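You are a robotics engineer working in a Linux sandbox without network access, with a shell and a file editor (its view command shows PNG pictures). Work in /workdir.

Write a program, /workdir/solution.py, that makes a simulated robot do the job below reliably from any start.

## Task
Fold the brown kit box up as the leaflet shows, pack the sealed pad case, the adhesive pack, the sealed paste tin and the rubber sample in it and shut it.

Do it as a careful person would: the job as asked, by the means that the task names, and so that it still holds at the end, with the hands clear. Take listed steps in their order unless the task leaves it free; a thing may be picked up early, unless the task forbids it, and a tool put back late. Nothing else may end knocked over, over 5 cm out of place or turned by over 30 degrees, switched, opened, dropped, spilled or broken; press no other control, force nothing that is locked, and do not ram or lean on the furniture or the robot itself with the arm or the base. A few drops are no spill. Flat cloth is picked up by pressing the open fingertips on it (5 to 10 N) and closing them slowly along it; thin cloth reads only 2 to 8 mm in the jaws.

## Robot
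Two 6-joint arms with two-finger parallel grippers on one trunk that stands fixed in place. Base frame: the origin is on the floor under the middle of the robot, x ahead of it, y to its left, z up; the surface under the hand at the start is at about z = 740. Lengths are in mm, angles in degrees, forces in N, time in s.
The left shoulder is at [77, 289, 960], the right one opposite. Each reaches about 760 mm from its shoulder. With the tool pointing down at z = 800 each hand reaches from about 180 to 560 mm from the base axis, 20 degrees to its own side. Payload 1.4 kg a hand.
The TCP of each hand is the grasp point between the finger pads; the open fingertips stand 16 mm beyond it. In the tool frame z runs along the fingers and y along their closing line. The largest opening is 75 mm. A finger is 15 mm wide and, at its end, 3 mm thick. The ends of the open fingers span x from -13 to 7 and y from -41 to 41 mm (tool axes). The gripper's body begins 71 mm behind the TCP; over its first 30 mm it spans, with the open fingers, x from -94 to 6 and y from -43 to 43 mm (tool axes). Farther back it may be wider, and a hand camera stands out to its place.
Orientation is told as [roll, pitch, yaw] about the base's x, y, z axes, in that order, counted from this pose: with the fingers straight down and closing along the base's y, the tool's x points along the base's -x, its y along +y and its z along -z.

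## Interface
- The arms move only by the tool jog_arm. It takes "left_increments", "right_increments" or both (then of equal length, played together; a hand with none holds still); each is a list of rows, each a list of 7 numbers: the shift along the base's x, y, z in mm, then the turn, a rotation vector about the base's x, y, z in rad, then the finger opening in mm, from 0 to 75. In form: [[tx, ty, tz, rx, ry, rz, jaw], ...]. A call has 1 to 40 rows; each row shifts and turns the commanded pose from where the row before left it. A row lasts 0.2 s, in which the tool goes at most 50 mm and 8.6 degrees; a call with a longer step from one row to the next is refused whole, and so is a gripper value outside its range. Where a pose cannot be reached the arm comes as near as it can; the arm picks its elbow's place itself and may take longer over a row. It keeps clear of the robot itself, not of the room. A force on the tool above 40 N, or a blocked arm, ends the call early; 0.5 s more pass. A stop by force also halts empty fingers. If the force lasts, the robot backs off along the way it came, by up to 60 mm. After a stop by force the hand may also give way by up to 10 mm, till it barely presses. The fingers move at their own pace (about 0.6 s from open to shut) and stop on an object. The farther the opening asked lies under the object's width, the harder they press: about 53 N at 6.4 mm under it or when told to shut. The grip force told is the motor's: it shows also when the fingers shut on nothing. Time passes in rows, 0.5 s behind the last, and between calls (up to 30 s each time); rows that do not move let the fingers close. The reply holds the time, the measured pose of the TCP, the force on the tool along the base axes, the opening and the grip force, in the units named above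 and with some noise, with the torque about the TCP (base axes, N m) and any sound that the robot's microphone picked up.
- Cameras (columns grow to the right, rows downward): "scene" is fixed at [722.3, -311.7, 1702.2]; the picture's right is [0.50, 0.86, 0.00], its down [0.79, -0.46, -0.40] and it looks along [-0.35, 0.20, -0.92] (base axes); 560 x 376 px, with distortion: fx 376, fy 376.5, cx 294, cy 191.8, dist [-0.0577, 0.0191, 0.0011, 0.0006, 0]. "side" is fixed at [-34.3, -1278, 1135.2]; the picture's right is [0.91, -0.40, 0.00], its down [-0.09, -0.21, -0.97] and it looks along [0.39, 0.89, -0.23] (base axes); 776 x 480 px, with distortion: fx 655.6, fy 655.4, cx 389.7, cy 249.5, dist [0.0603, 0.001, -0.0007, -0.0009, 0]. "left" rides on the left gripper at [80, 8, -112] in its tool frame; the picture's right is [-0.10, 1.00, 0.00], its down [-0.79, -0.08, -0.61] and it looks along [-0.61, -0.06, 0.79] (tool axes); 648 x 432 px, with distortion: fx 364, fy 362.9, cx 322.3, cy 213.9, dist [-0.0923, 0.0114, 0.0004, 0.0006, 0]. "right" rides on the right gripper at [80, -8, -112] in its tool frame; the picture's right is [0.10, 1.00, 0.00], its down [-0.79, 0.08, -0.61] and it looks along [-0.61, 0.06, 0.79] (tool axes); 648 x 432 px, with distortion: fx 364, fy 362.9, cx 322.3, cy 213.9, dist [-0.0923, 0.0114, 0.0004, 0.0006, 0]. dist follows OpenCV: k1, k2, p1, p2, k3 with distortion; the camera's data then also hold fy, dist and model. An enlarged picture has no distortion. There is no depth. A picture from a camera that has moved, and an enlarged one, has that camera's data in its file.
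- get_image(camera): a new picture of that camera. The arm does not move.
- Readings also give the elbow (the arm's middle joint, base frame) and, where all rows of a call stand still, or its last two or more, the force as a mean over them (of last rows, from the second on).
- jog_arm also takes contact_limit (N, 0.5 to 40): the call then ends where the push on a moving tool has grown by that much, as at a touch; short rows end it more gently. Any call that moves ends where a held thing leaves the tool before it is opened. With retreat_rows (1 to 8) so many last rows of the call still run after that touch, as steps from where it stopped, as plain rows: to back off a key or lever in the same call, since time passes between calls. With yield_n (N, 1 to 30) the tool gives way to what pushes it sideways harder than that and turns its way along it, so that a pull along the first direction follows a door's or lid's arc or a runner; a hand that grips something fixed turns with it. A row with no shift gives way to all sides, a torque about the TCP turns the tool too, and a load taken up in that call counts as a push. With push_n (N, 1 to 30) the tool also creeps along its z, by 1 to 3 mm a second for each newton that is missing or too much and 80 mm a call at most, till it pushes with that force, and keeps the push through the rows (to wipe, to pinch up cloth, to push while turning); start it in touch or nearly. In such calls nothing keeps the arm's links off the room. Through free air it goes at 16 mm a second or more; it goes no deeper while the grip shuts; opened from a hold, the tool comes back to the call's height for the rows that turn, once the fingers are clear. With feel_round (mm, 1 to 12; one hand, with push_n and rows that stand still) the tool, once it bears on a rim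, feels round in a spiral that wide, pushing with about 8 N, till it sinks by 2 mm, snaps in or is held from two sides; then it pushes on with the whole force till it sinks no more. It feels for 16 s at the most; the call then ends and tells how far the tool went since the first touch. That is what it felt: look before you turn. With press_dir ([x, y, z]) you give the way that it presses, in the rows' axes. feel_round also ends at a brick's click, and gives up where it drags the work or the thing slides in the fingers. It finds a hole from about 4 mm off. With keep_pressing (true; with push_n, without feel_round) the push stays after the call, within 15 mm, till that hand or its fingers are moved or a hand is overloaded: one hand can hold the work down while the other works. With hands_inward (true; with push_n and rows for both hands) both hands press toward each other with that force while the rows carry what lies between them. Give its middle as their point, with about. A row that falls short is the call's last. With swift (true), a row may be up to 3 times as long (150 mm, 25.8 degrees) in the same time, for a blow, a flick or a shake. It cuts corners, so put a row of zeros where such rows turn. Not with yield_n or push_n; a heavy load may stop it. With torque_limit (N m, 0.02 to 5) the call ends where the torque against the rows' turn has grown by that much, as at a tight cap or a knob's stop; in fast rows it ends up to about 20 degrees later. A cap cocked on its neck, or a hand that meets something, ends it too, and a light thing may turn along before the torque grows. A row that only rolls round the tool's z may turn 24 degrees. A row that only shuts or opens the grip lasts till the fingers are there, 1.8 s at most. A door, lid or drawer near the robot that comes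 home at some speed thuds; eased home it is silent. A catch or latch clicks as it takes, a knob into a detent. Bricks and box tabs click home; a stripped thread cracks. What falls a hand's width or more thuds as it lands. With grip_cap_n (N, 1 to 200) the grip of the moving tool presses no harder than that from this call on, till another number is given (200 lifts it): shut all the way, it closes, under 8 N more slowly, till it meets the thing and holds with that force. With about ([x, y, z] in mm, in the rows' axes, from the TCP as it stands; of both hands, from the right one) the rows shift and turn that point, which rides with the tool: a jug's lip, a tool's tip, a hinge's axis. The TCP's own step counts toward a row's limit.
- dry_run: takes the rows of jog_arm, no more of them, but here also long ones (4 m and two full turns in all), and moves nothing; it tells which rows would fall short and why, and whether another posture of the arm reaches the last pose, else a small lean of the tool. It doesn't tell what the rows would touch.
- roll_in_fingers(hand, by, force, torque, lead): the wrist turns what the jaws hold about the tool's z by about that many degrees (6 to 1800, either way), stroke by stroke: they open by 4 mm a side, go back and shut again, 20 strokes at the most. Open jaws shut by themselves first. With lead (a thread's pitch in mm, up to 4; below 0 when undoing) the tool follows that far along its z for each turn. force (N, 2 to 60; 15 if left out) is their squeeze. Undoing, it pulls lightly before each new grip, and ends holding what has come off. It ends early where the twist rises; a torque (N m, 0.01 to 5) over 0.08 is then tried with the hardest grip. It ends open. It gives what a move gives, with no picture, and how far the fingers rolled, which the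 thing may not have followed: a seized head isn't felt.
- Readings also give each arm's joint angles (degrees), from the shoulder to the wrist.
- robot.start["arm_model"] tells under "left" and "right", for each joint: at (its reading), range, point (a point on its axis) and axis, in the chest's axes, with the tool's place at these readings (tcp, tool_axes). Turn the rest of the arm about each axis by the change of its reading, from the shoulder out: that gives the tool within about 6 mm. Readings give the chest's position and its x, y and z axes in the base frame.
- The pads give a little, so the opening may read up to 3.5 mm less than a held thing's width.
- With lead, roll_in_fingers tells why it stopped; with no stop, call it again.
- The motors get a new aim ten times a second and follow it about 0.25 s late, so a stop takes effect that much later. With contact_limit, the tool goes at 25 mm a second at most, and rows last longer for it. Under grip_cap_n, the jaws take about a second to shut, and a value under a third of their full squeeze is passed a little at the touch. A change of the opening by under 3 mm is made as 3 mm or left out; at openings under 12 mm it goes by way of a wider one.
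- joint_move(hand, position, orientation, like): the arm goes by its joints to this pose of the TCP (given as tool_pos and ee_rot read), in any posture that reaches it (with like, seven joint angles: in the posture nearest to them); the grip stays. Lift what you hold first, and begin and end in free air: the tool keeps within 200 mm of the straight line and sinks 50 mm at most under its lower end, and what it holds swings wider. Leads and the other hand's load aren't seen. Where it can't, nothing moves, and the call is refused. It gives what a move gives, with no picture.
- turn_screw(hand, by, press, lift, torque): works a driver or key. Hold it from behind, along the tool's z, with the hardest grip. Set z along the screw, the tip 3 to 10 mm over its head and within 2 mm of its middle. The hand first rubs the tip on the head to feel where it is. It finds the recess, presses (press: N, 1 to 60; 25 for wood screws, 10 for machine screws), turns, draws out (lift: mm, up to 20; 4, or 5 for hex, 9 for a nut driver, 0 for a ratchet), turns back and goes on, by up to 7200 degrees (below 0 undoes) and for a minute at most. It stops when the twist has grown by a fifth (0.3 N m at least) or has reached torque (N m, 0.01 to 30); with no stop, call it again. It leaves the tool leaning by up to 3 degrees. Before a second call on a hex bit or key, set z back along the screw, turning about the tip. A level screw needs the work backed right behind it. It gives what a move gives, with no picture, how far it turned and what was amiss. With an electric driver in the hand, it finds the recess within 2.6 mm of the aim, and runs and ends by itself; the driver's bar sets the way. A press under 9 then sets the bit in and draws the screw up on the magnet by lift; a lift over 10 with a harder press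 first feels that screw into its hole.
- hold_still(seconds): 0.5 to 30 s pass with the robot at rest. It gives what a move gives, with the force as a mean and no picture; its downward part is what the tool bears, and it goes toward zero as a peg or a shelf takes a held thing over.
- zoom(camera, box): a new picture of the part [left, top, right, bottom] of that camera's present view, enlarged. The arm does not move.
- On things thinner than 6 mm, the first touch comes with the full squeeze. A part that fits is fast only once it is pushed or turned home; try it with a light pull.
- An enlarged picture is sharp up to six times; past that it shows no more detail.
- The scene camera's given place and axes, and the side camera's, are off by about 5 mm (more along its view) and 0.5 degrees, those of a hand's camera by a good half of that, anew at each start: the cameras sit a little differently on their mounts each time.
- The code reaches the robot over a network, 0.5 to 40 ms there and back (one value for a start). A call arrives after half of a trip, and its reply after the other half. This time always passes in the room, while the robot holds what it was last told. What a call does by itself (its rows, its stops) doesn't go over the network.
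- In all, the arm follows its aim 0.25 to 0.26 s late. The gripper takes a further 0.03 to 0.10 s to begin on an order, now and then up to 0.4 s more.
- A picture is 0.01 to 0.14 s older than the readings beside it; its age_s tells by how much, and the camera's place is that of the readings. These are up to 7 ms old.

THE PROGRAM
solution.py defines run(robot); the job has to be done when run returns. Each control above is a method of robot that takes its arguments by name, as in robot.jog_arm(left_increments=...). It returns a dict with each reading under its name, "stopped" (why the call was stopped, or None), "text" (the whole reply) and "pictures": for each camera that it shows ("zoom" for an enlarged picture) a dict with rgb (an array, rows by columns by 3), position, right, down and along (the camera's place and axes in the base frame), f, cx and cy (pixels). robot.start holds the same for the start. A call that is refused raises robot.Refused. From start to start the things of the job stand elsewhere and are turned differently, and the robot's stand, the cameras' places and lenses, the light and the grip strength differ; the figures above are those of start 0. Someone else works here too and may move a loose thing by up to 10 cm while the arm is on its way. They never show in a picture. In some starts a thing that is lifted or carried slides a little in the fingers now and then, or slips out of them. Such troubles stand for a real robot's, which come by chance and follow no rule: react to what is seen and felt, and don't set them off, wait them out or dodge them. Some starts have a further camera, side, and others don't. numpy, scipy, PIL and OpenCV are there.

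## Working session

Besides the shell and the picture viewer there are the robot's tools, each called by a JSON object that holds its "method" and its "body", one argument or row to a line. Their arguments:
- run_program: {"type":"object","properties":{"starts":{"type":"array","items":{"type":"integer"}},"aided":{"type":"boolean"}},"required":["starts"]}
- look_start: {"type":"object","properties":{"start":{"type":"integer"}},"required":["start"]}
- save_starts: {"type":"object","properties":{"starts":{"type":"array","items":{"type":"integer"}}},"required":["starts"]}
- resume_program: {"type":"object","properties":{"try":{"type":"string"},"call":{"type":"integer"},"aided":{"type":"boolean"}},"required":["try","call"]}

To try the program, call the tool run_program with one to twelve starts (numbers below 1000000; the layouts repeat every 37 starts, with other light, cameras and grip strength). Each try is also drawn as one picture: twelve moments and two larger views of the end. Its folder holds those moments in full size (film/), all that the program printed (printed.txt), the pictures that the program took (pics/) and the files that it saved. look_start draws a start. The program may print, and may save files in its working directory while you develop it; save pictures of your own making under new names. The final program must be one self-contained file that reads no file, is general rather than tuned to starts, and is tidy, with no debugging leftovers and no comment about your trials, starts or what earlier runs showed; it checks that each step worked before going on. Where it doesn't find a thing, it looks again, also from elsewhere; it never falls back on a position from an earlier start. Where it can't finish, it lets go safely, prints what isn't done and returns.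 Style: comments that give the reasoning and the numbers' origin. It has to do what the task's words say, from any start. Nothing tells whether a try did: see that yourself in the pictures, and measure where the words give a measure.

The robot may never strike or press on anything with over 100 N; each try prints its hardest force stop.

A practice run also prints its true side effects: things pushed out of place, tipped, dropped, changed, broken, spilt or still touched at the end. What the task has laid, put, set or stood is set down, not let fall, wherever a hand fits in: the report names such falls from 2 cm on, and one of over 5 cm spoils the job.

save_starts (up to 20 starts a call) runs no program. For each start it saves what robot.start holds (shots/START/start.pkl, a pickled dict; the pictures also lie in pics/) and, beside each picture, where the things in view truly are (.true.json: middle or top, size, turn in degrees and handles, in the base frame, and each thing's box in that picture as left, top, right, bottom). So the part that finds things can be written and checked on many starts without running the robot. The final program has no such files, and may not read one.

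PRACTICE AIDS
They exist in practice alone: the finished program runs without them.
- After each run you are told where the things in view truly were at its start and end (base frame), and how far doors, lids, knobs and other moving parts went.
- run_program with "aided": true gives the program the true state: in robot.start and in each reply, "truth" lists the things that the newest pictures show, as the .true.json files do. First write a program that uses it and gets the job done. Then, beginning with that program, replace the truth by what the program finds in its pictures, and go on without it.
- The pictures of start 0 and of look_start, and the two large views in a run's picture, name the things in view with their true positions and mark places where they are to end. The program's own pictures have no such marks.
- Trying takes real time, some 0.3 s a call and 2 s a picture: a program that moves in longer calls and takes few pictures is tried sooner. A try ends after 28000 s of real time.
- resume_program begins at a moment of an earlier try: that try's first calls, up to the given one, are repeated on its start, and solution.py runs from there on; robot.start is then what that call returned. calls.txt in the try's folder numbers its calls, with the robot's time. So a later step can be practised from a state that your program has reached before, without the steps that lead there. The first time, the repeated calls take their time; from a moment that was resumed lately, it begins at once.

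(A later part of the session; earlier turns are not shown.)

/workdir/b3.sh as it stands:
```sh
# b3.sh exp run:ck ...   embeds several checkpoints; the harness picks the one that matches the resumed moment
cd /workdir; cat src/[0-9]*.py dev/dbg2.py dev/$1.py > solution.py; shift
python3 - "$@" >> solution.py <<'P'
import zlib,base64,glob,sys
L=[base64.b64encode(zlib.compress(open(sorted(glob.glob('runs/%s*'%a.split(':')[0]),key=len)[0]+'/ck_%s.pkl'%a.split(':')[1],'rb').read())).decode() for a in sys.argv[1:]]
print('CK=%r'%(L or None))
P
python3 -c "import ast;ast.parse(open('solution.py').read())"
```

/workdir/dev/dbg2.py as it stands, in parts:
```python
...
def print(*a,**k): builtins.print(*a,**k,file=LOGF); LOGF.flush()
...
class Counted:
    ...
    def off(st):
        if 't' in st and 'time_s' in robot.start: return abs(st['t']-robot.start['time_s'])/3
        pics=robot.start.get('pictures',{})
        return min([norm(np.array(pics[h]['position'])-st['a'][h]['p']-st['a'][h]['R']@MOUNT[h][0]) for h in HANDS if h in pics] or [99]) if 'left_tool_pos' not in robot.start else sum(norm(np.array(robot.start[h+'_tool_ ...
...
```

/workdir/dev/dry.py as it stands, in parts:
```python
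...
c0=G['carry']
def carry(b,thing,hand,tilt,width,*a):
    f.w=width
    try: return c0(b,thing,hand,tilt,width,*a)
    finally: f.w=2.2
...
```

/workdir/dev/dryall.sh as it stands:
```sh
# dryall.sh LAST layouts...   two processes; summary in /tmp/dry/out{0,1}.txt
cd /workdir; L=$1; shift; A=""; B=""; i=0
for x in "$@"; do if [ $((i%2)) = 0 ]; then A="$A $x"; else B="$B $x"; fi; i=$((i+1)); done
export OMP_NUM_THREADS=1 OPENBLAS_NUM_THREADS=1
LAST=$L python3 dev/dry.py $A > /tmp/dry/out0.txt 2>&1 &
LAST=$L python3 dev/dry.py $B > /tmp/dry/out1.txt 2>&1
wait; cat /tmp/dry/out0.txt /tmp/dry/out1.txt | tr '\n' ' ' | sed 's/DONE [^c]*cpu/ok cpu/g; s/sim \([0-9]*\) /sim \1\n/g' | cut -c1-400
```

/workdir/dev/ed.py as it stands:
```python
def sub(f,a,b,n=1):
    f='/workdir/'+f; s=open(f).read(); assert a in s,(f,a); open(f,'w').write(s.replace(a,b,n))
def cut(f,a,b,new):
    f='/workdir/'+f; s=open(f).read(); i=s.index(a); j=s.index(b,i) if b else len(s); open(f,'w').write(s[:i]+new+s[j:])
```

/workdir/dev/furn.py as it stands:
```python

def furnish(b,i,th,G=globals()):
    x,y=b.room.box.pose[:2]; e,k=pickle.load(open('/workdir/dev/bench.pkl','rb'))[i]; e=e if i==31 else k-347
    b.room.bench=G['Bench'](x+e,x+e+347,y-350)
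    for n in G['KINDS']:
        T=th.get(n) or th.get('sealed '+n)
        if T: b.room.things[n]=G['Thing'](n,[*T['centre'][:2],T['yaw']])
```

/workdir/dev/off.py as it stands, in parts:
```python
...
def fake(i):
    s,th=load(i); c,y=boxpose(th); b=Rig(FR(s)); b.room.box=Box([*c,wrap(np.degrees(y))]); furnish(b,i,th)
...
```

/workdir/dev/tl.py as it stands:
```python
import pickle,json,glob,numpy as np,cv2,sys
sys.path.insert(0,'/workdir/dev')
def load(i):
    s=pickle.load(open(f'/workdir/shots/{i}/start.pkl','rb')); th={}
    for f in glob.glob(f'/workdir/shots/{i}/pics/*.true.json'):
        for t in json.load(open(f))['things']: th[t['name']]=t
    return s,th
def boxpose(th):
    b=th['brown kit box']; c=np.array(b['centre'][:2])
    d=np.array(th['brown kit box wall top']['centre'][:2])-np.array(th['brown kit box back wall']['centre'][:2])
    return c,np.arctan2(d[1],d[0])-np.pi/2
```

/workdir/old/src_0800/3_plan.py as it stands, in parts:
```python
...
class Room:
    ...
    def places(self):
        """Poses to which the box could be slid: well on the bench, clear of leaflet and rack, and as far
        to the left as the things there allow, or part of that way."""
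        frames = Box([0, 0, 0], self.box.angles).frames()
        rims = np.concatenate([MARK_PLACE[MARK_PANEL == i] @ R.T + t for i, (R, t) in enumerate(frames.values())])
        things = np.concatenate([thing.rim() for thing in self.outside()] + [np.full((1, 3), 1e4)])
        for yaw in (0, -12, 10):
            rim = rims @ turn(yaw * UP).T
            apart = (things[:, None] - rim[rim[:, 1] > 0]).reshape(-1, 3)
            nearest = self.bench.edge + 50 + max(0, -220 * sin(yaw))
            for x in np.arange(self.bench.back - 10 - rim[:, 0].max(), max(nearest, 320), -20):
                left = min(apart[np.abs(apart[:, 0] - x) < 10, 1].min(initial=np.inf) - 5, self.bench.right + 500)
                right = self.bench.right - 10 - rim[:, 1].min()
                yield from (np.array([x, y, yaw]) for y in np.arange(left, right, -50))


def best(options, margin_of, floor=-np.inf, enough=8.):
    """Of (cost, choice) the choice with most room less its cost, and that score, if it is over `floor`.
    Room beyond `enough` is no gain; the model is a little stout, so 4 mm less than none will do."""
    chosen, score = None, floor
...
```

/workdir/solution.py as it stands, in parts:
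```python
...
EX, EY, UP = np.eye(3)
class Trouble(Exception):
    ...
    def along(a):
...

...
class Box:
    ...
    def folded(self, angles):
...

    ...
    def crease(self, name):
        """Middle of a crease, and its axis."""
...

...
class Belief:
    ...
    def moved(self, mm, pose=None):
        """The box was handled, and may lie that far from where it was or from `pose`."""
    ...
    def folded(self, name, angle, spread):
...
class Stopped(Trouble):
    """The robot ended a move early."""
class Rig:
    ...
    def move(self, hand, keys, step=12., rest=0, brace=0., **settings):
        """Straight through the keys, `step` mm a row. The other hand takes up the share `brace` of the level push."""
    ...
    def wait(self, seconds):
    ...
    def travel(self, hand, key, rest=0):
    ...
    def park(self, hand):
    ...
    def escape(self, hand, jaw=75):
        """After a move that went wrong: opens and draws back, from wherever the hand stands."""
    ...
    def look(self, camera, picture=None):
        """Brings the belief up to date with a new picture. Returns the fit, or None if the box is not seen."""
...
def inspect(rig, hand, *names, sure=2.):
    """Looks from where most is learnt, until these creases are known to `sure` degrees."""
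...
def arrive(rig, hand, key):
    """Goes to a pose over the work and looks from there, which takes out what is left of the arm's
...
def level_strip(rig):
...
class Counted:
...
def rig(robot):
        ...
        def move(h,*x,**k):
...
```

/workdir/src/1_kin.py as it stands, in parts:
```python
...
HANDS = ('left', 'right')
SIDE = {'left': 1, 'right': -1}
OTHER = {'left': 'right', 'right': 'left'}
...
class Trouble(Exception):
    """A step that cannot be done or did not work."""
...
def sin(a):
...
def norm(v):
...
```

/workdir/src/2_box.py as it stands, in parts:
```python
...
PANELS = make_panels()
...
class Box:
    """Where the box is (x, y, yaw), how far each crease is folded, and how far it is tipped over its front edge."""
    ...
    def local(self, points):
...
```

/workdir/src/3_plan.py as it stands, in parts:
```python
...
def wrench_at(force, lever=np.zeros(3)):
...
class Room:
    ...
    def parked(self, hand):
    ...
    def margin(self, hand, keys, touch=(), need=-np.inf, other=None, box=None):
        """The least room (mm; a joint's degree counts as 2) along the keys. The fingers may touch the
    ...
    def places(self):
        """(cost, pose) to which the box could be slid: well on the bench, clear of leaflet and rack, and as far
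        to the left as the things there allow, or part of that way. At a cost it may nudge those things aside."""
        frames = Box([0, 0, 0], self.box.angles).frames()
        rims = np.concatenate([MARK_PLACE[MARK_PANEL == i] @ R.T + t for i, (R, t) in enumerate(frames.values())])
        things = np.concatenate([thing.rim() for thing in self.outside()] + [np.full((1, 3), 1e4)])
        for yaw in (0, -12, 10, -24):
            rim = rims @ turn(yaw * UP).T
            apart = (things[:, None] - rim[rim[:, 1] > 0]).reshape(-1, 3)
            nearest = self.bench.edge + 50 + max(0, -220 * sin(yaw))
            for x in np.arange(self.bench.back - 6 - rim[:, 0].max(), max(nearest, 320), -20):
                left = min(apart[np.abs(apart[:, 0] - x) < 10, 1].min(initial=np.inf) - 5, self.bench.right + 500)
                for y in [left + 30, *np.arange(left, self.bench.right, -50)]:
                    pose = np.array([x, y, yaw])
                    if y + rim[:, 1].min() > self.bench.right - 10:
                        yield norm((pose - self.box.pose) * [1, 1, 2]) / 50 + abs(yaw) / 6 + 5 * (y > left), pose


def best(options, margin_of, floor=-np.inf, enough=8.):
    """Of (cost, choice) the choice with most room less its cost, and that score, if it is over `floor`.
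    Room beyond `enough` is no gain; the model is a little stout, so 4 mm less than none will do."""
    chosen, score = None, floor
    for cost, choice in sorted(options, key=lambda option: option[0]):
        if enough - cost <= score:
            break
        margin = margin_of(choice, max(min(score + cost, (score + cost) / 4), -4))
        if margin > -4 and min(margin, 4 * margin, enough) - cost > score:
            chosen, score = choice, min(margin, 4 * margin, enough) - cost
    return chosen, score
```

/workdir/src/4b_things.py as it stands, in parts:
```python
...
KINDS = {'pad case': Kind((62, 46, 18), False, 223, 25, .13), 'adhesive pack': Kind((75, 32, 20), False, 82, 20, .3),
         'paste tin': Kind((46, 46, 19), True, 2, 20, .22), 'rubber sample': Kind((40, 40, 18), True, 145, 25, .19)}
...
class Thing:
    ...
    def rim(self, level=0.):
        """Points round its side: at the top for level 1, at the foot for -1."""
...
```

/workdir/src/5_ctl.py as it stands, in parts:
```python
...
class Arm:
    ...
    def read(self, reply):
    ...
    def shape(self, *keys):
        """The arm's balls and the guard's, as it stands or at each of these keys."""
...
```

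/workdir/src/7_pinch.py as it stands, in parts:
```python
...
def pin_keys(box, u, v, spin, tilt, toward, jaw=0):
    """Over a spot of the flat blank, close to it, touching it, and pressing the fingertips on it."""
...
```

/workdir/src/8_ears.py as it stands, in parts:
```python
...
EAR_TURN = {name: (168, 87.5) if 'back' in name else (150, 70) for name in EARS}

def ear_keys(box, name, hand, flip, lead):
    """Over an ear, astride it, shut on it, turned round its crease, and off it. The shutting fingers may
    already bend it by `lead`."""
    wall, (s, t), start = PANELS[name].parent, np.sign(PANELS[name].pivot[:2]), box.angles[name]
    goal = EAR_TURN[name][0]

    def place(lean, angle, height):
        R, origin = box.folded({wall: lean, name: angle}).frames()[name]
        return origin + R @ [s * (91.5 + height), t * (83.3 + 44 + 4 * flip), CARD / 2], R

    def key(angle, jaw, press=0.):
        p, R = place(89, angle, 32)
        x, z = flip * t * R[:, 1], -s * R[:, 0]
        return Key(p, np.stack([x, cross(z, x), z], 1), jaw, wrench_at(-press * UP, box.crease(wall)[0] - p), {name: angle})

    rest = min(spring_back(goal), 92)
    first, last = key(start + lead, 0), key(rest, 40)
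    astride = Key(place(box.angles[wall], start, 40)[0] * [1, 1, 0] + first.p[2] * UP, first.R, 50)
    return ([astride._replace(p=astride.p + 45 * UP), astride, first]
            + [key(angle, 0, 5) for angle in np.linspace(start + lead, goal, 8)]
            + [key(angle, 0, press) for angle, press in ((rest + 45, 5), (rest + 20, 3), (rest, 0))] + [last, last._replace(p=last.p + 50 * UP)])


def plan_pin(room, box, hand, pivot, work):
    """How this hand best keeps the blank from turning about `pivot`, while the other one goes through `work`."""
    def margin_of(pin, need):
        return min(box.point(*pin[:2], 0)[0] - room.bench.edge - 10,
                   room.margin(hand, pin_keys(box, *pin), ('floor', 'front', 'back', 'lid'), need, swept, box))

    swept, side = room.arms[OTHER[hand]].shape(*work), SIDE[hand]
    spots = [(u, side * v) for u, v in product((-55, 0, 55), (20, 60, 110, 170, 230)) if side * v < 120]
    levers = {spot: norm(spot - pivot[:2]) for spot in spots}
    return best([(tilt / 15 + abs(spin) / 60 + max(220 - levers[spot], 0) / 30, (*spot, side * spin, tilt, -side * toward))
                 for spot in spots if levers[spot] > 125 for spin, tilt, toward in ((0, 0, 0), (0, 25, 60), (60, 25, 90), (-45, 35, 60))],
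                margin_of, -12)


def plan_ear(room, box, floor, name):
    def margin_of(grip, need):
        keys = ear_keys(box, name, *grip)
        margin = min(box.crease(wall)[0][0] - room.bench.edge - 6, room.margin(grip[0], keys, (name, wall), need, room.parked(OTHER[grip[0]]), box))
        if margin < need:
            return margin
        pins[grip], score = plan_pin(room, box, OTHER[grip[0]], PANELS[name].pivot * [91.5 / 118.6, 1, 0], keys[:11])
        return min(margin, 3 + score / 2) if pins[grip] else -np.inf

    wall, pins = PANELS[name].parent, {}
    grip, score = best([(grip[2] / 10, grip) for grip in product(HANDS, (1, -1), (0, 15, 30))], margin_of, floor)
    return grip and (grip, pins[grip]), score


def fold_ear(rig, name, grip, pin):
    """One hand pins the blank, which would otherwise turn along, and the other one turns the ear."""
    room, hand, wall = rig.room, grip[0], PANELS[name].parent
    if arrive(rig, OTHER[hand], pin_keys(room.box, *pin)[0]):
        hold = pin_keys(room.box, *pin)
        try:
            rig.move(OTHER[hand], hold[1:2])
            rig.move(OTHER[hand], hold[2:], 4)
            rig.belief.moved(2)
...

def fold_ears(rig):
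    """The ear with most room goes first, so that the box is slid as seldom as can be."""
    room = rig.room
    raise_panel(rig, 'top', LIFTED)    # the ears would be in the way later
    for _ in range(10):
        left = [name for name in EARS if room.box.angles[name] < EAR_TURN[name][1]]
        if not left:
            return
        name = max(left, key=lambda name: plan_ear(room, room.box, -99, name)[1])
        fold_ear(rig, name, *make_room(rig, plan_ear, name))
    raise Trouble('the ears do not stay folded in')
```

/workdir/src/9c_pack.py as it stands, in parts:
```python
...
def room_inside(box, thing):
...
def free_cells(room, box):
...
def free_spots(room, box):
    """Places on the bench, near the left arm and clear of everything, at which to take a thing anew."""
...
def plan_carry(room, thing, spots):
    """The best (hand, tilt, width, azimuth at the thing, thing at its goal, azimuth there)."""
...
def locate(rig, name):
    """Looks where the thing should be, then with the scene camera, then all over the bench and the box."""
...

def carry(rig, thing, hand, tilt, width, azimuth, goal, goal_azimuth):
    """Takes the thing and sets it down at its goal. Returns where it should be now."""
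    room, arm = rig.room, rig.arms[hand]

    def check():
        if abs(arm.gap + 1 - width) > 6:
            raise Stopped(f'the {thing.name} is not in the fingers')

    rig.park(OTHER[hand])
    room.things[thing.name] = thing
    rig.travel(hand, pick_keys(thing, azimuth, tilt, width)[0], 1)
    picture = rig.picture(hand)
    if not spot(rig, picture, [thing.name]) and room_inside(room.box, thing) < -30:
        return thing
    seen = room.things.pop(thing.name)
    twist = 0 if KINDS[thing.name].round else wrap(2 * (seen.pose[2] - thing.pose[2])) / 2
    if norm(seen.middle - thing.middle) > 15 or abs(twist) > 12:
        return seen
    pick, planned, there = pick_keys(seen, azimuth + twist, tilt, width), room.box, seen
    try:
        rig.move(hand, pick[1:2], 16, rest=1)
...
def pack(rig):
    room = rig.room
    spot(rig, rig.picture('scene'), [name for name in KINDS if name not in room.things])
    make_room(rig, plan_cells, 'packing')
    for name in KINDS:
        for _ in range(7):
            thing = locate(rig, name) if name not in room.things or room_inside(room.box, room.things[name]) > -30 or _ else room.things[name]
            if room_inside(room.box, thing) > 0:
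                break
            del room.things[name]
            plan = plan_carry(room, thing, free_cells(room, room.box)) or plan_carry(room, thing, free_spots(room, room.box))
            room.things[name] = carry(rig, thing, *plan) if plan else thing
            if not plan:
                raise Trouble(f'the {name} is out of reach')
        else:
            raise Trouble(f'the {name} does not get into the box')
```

```bash
cd /workdir; cat > /tmp/a1.py <<'E'
exec(open('/workdir/dev/off.py').read())
for lay in (1,23):
  b=fake(lay); room=b.room
  A={'top': 15, 'near': 70, 'near back ear': 94, 'far': 90, 'far back ear': 94,'far front ear':-18}
  room.box=Box([430,-190,0],A)
  pl=sorted(room.places(),key=lambda p:p[0]); print(room.bench,len(pl)); print([tuple(p.round().astype(int).tolist()) for c,p in pl if p[2]==0][:40])
  name='near front ear'
  for pose in ([450,-196,0],[450,-160,0],[450,-160,10],[450,-160,-12],[450,-160,-24]):
    box=Box(pose,A); print(pose)
    for grip in product(HANDS,(1,-1),(0,30)):
        keys=ear_keys(box,name,*grip); m=room.margin(grip[0],keys,(name,'near'),-np.inf,room.parked(OTHER[grip[0]]),box)
        if m>-45: print('  ',grip,{k:round(v) for k,v in room.why.items() if v<3}, plan_pin(room,box,OTHER[grip[0]],PANELS[name].pivot*[.77,1,0],keys[:11]) if m>-4 else '')
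E
python3 /tmp/a1.py
```

```text
Bench(edge=np.float64(349.99999999999994), back=np.float64(697.0), right=np.float64(-578.0)) 60
[(439, -195, 0), (419, -192, 0), (459, -195, 0), (439, -145, 0), (419, -142, 0), (479, -195, 0), (459, -145, 0), (479, -145, 0), (499, -200, 0), (519, -203, 0), (539, -203, 0), (559, -202, 0), (499, -170, 0), (439, -115, 0), (419, -112, 0), (459, -115, 0), (479, -115, 0), (519, -173, 0), (539, -173, 0), (559, -172, 0)]
[450, -196, 0]
   ('right', -1, 0) {} (None, -12)
   ('right', -1, 30) {} (None, -12)
[450, -160, 0]
   ('left', -1, 0) {'reach': -34, 'joints': -41} 
   ('left', -1, 30) {'reach': -34, 'joints': -13} 
   ('right', -1, 0) {} (None, -12)
   ('right', -1, 30) {} (None, -12)
[450, -160, 10]
   ('left', -1, 30) {'reach': -40, 'joints': -13} 
   ('right', -1, 0) {} (None, -12)
   ('right', -1, 30) {} (None, -12)
[450, -160, -12]
   ('left', -1, 0) {'reach': -32, 'joints': -13} 
   ('left', -1, 30) {'reach': -32, 'joints': -13} 
   ('right', -1, 0) {} (None, -12)
   ('right', -1, 30) {} (None, -12)
[450, -160, -24]
   ('left', -1, 0) {'reach': -41, 'joints': -13} 
   ('left', -1, 30) {'reach': -41, 'joints': -13} 
   ('right', -1, 0) {} (None, -12)
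   ('right', -1, 30) {} (None, -12)
Bench(edge=np.float64(351.0), back=np.float64(698.0), right=np.float64(-542.0)) 46
[(440, -162, 0), (420, -159, 0), (460, -162, 0), (480, -162, 0), (500, -162, 0), (520, -160, 0), (540, -162, 0), (560, -162, 0), (440, -132, 0), (420, -129, 0), (460, -132, 0), (480, -132, 0), (500, -132, 0), (520, -130, 0), (540, -132, 0), (560, -132, 0)]
[450, -196, 0]
   ('right', -1, 0) {} (None, -12)
   ('right', -1, 30) {} (None, -12)
[450, -160, 0]
   ('left', -1, 0) {'reach': -34, 'joints': -41} 
   ('left', -1, 30) {'reach': -34, 'joints': -13} 
   ('right', -1, 0) {} (None, -12)
   ('right', -1, 30) {} (None, -12)
[450, -160, 10]
   ('left', -1, 30) {'reach': -40, 'joints': -13} 
   ('right', -1, 0) {} (None, -12)
   ('right', -1, 30) {} (None, -12)
[450, -160, -12]
   ('left', -1, 0) {'reach': -32, 'joints': -13} 
   ('left', -1, 30) {'reach': -32, 'joints': -13} 
   ('right', -1, 0) {} (None, -12)
   ('right', -1, 30) {} (None, -12)
[450, -160, -24]
   ('left', -1, 0) {'reach': -41, 'joints': -13} 
   ('left', -1, 30) {'reach': -41, 'joints': -13} 
   ('right', -1, 0) {} (None, -12)
   ('right', -1, 30) {} (None, -12)
```

```bash
cd /workdir; cat > /tmp/a2.py <<'E'
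exec(open('/workdir/dev/off.py').read())
b=fake(1); room=b.room
A={'top': 15, 'near': 70, 'near back ear': 94, 'far': 90, 'far back ear': 94,'far front ear':-18}
name='near front ear'
for pose in ([450,-196,0],[450,-160,0],[400,-160,0]):
    box=Box(pose,A); keys=ear_keys(box,name,'right',-1,0)[:11]; swept=b.arms['right'].shape(*keys); out=[]
    for pin in product((0,55,75),(20,60,110,128),(-90,-45,0,45,90),(25,40,55),(-30,-60,-90,-120)):
        m=room.margin('left',pin_keys(box,*pin),('floor','front','back','lid'),-8,swept,box)
        out.append((round(m,1),pin,min(room.why,key=room.why.get)))
    print(pose,*sorted(out,reverse=True)[:12],sep='\n  ')
print(box.local(swept[1][:,[0,1,8]]).round()[[2,5,8,10]])
E
python3 /tmp/a2.py
```

```text
[450, -196, 0]
  (np.float64(0.1), (75, 128, -45, 55, -90), 'top')
  (np.float64(-1.5), (55, 128, -45, 55, -90), 'guard')
  (np.float64(-6.0), (55, 110, -45, 55, -90), 'arm')
  (np.float64(-7.7), (55, 128, -45, 40, -90), 'arm')
  (np.float64(-7.9), (75, 128, 0, 55, -90), 'guard')
  (np.float64(-8.4), (0, 110, 90, 40, -120), 'joints')
  (np.float64(-9.6), (75, 128, -90, 40, -90), 'arm')
  (np.float64(-9.7), (55, 128, 0, 55, -90), 'guard')
  (np.float64(-10.6), (75, 128, 90, 25, -90), 'joints')
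  (np.float64(-10.9), (75, 128, 45, 55, -60), 'clutter')
  (np.float64(-11.7), (75, 128, 90, 40, -90), 'joints')
  (np.float64(-12.8), (55, 128, 90, 25, -90), 'joints')
[450, -160, 0]
  (np.float64(0.1), (75, 128, -45, 55, -90), 'top')
  (np.float64(-2.0), (55, 128, -45, 55, -90), 'guard')
  (np.float64(-4.8), (75, 128, -45, 40, -90), 'far front ear')
  (np.float64(-6.0), (55, 110, -45, 55, -90), 'arm')
  (np.float64(-7.7), (55, 128, -45, 40, -90), 'arm')
  (np.float64(-8.0), (75, 128, 0, 55, -90), 'guard')
  (np.float64(-9.0), (55, 110, 90, 25, -90), 'joints')
  (np.float64(-9.1), (0, 110, 90, 25, -120), 'joints')
  (np.float64(-9.3), (75, 128, 90, 25, -60), 'joints')
  (np.float64(-9.3), (0, 110, 90, 40, -120), 'clutter')
  (np.float64(-9.6), (55, 110, 90, 40, -90), 'joints')
  (np.float64(-9.6), (0, 110, 45, 40, -120), 'clutter')
[400, -160, 0]
  (np.float64(-3.0), (55, 128, -45, 55, -90), 'clutter')
  (np.float64(-3.4), (75, 128, -45, 55, -90), 'clutter')
  (np.float64(-4.8), (75, 128, -45, 40, -90), 'far front ear')
  (np.float64(-5.3), (75, 128, 90, 25, -120), 'guard')
  (np.float64(-6.0), (75, 110, 90, 25, -120), 'joints')
  (np.float64(-7.7), (55, 128, -45, 40, -90), 'arm')
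  (np.float64(-7.7), (55, 110, -45, 55, -90), 'clutter')
  (np.float64(-7.9), (75, 128, 0, 55, -90), 'guard')
  (np.float64(-8.3), (75, 128, 90, 40, -90), 'joints')
  (np.float64(-8.4), (55, 110, 90, 25, -120), 'joints')
  (np.float64(-8.5), (75, 128, 90, 25, -90), 'joints')
  (np.float64(-9.2), (55, 128, 90, 25, -120), 'guard')
[[[ -95.  167.  216.]
  [ -96.  167.  290.]
  [ -94.   41.  164.]]

 [[ -35.  148.  210.]
  [ -38.  145.  283.]
  [-119.   58.  151.]]

 [[ -13.   60.  210.]
  [ -16.   58.  284.]
  [-132.   98.  155.]]

 [[ -54.   10.  210.]
  [ -55.   10.  284.]
  [-116.  119.  157.]]]
```

```bash
cd /workdir; cat > /tmp/e2.py <<'E'
exec(open('/workdir/dev/ed.py').read())
E_='src/8_ears.py'
cut(E_,"    swept, side =","def plan_ear(",'''    swept, side = room.arms[OTHER[hand]].shape(*work), SIDE[hand]
    spots = [(u, side * v) for u, v in product((-72, 0, 72), (40, 122, 170, 230)) if side * v < 130]
    levers = {spot: norm(spot - pivot[:2]) for spot in spots}
    postures = (0, 0, 0), (0, 25, 60), (60, 25, 90), (-45, 35, 60), (-45, 55, 90)
    return best([(tilt / 15 + abs(spin) / 60 + max(220 - levers[spot], 0) / 30, (*spot, side * spin, tilt, -side * toward))
                 for spot in spots if levers[spot] > 125 for spin, tilt, toward in postures], margin_of, -20)


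''')
sub(E_,"('floor', 'front', 'back', 'lid')","('floor', 'front', 'top', 'back', 'lid')")
E
python3 /tmp/e2.py; sh b3.sh f1; sh dev/dryall.sh 4 1 25 23 29 27 19
```

```text
1 STOP fold the ears in no room for the hands (far front ear)    cpu 34 sim 290
23 STOP fold the ears in no room for the hands (far front ear)    cpu 43 sim 311
27 STOP fold the ears in no room for the hands (far front ear)    cpu 47 sim 305
25 STOP fold the ears in no room for the hands (far front ear)    cpu 36 sim 317
29 ok cpu 70 sim 466
19 STOP fold the ears in no room for the hands (far front ear)    cpu 40 sim 296
```

```bash
cd /workdir; cat > /tmp/a3.py <<'E'
exec(open('/workdir/dev/off.py').read())
b=fake(1); room=b.room
A={'top': 15, 'near': 70, 'near back ear': 94, 'far': 90, 'far back ear': 94,'far front ear':-18,'near front ear':76}
name='far front ear'
for pose in ([420,-196,0],[420,-140,0],[460,-160,0],[420,-160,10]):
    box=Box(pose,A); print(pose)
    for grip in product(HANDS,(1,-1),(0,30)):
        keys=ear_keys(box,name,*grip); m=room.margin(grip[0],keys,(name,'far'),-np.inf,room.parked(OTHER[grip[0]]),box)
        if m>-45: print('  ',grip,{k:round(v) for k,v in room.why.items() if v<3})
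        if m>-4 and grip[2]==30:
            swept=b.arms[grip[0]].shape(*keys[:11]); out=[]
            print(box.local(swept[1][:,[0,8]]).round()[[2,5,8,10]].reshape(4,-1))
            for pin in product((-75,-30,30),(60,110,128),(-90,-45,0,45,90),(0,25,40,55),(0,-30,-60,-90,-120)):
                m=room.margin('left',pin_keys(box,*pin),('floor','front','top','back','lid'),-8,swept,box)
                out.append((round(float(m),1),pin,min(room.why,key=room.why.get)))
            print(*sorted(out,reverse=True)[:8],sep='\n  ')
E
python3 /tmp/a3.py
```

```text
[420, -196, 0]
   ('right', 1, 0) {'joints': -30}
   ('right', 1, 30) {'reach': 3}
[[ 94.  87. 216.  67. 210. 165.]
 [ 91.  85. 200. -10. 165. 156.]
 [ 91.  81. 200. -30.  38. 154.]
 [ 92.  79. 200.  27. -28. 149.]]
(-0.6, (-30, 128, 45, 55, -30), 'platform')
  (-2.3, (-75, 128, 45, 40, -60), 'guard')
  (-2.9, (-75, 128, -90, 40, -60), 'guard')
  (-4.6, (-75, 110, 0, 55, -60), 'arm')
  (-4.6, (-75, 110, -90, 40, -60), 'guard')
  (-4.7, (-30, 110, 45, 55, -30), 'arm')
  (-4.8, (-75, 128, 0, 55, -60), 'platform')
  (-4.9, (-75, 110, 45, 40, -60), 'arm')
[420, -140, 0]
   ('right', 1, 0) {'reach': -1, 'joints': -42}
   ('right', 1, 30) {'reach': -20, 'joints': -13}
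[460, -160, 0]
   ('right', 1, 0) {'reach': -27, 'joints': -34}
[420, -160, 10]
   ('right', 1, 0) {'joints': -23}
   ('right', 1, 30) {'reach': -5, 'joints': -13}
```

```bash
cd /workdir; cat > /tmp/e3.py <<'E'
exec(open('/workdir/dev/ed.py').read())
E_='src/8_ears.py'
sub(E_,"product((-72, 0, 72), (40, 122, 170, 230))","product((-72, -35, 35, 72), (40, 125, 170, 230))")
sub(E_,"(-45, 35, 60), (-45, 55, 90)","(-45, 35, 60), (45, 40, 60), (-45, 55, 90), (45, 55, 35), (30, 55, 55)")
P='src/3_plan.py'
cut(P,"            nearest = self.bench.edge + 50","                left = min(",'''            nearest, farthest = max(self.bench.edge + 50 - 150 * min(sin(yaw), 0), 320), self.bench.back - 6 - rim[:, 0].max()
            for x in np.linspace(nearest, farthest, max(int(farthest - nearest) // 20 + 2, 0)):
''')
E
python3 /tmp/e3.py; sh b3.sh f1; sh dev/dryall.sh 4 1 25 23 27 19 11
```

```text
1 ok cpu 123 sim 469
23 STOP fold the ears in no room for the hands (far front ear)    cpu 59 sim 312
19 ok cpu 75 sim 461
25 ok cpu 79 sim 477
27 ok cpu 138 sim 475
11 ok cpu 87 sim 464
```

```bash
cd /workdir; cat > /tmp/e4.py <<'E'
exec(open('/workdir/dev/ed.py').read())
E_='src/8_ears.py'
sub(E_,"return min(margin, 3 + score / 2) if pins[grip] else -np.inf","return min(margin, max(3 + score / 2, -3) if pins[grip] else -3.9)")
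sub(E_,"def ear_keys(box, name, hand, flip, lead):","def ear_keys(box, name, hand, flip, lead, press=5.):")
sub(E_,"already bend it by `lead`.\"\"\"","already bend it by `lead`. The hand presses the side wall down along its whole length.\"\"\"")
sub(E_,"def key(angle, jaw, press=0.):","def key(angle, jaw, share=0.):")
sub(E_,"wrench_at(-press * UP, box.crease(wall)[0] - p)","wrench_at(-share * press * UP, box.crease(wall)[0] - p)")
sub(E_,"[key(angle, 0, 5) for angle","[key(angle, 0, 1) for angle")
sub(E_,"[key(angle, 0, press) for angle, press in ((rest + 45, 5), (rest + 20, 3), (rest, 0))]","[key(rest + more, 0, more / 45) for more in (45, 20, 0)]")
cut(E_,"def fold_ear(","def fold_ears(",'''def turn_ear(rig, name, grip, press):
    hand, keys = grip[0], ear_keys(rig.room.box, name, *grip, press)
    rig.move(hand, keys[1:2])
    rig.move(hand, keys[2:3], 4, rest=3)
    if rig.arms[hand].gap < 1:
        raise Stopped(f'the {name} was not caught')
    rig.belief.folded(name, EAR_TURN[name][1] + 6, 10)
    rig.move(hand, keys[3:11], 14)
    rig.wait(7 if 'back' in name else 3)
    rig.move(hand, keys[11:14], 14)
    rig.move(hand, keys[14:15], rest=2)
    rig.move(hand, keys[15:])


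def fold_ear(rig, name, grip, pin):
    """The other hand pins the blank, which would otherwise turn along. Where there is no room for that,
    the turning hand presses harder."""
    room, hand, holder, wall = rig.room, grip[0], OTHER[grip[0]], PANELS[name].parent
    try:
        if pin is None:
            if arrive(rig, hand, ear_keys(room.box, name, *grip)[0]):
                turn_ear(rig, name, grip, 12)
        elif arrive(rig, holder, pin_keys(room.box, *pin)[0]):
            hold = pin_keys(room.box, *pin)
            rig.move(holder, hold[1:2])
            rig.move(holder, hold[2:], 4)
            rig.belief.moved(2)
            rig.travel(hand, ear_keys(room.box, name, *grip)[0], 1)
            rig.look(hand)
            turn_ear(rig, name, grip, 5)
            rig.move(holder, hold[1::-1])
    except Stopped as stop:
        print(stop)
        rig.escape(hand)
        rig.escape(holder, 0)
    rig.belief.moved(8)
    rig.belief.folded(wall, room.box.angles[wall], 3)
    rig.park(holder)
    inspect(rig, hand, name, sure=3)


''')
P='src/3_plan.py'
cut(P,"                for y in [left + 30,","def best(",'''                right = self.bench.right - 10 - rim[:, 1].min()
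                for y in {max(y, right) for y in (left + 30, *np.arange(left, right - 50, -50)) if left + 30 > right}:
                    pose = np.array([x, y, yaw])
                    yield norm((pose - self.box.pose) * [1, 1, 2]) / 50 + abs(yaw) / 6 + 5 * (y > left), pose


''')
E
python3 /tmp/e4.py; sh b3.sh f1; sh dev/dryall.sh 4 23 4; echo 'LAST=4' >> solution.py
```

```text
23 ok cpu 108 sim 470
4 ok cpu 116 sim 498
```

```bash
cd /workdir; cat > /tmp/e5.py <<'E'
exec(open('/workdir/dev/ed.py').read())
K='src/9c_pack.py'
sub(K,'''def carry(rig, thing, hand, tilt, width, azimuth, goal, goal_azimuth):
    """Takes the thing and sets it down at its goal. Returns where it should be now."""''','''def carry(rig, thing, sure, hand, tilt, width, azimuth, goal, goal_azimuth):
    """Takes the thing and sets it down at its goal. Returns where it should be now. A wall may hide it from
    the hand that comes for it, which goes on only if it is `sure` of the place."""''')
sub(K,"if not spot(rig, picture, [thing.name]) and room_inside(room.box, thing) < -30:","if not spot(rig, picture, [thing.name]) and not sure:")
cut(K,"    for name in KINDS:\n        for _ in range(7)",None,'''    for name in KINDS:
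        before = np.zeros(3)
        for _ in range(8):
            thing = locate(rig, name)
            if room_inside(room.box, thing) > 0:
                break
            del room.things[name]
            plan = plan_carry(room, thing, free_cells(room, room.box)) or plan_carry(room, thing, free_spots(room, room.box))
            room.things[name] = carry(rig, thing, norm(thing.middle - before) < 8, *plan) if plan else thing
            if not plan:
                raise Trouble(f'the {name} is out of reach')
            before = thing.middle
        else:
            raise Trouble(f'the {name} does not get into the box')
''')
sub('dev/dry.py',"def carry(b,thing,hand,tilt,width,*a):","def carry(b,thing,sure,hand,tilt,width,*a):")
sub('dev/dry.py',"c0(b,thing,hand,tilt,width,*a)","c0(b,thing,sure,hand,tilt,width,*a)")
E
python3 /tmp/e5.py; sh b3.sh f1; (sh dev/dryall.sh 9 13 35 36 2 3 6 7 8 9 12 14 15 > /tmp/dryA.txt 2>&1 &) ; sleep 5
```

```text
(no output)
```

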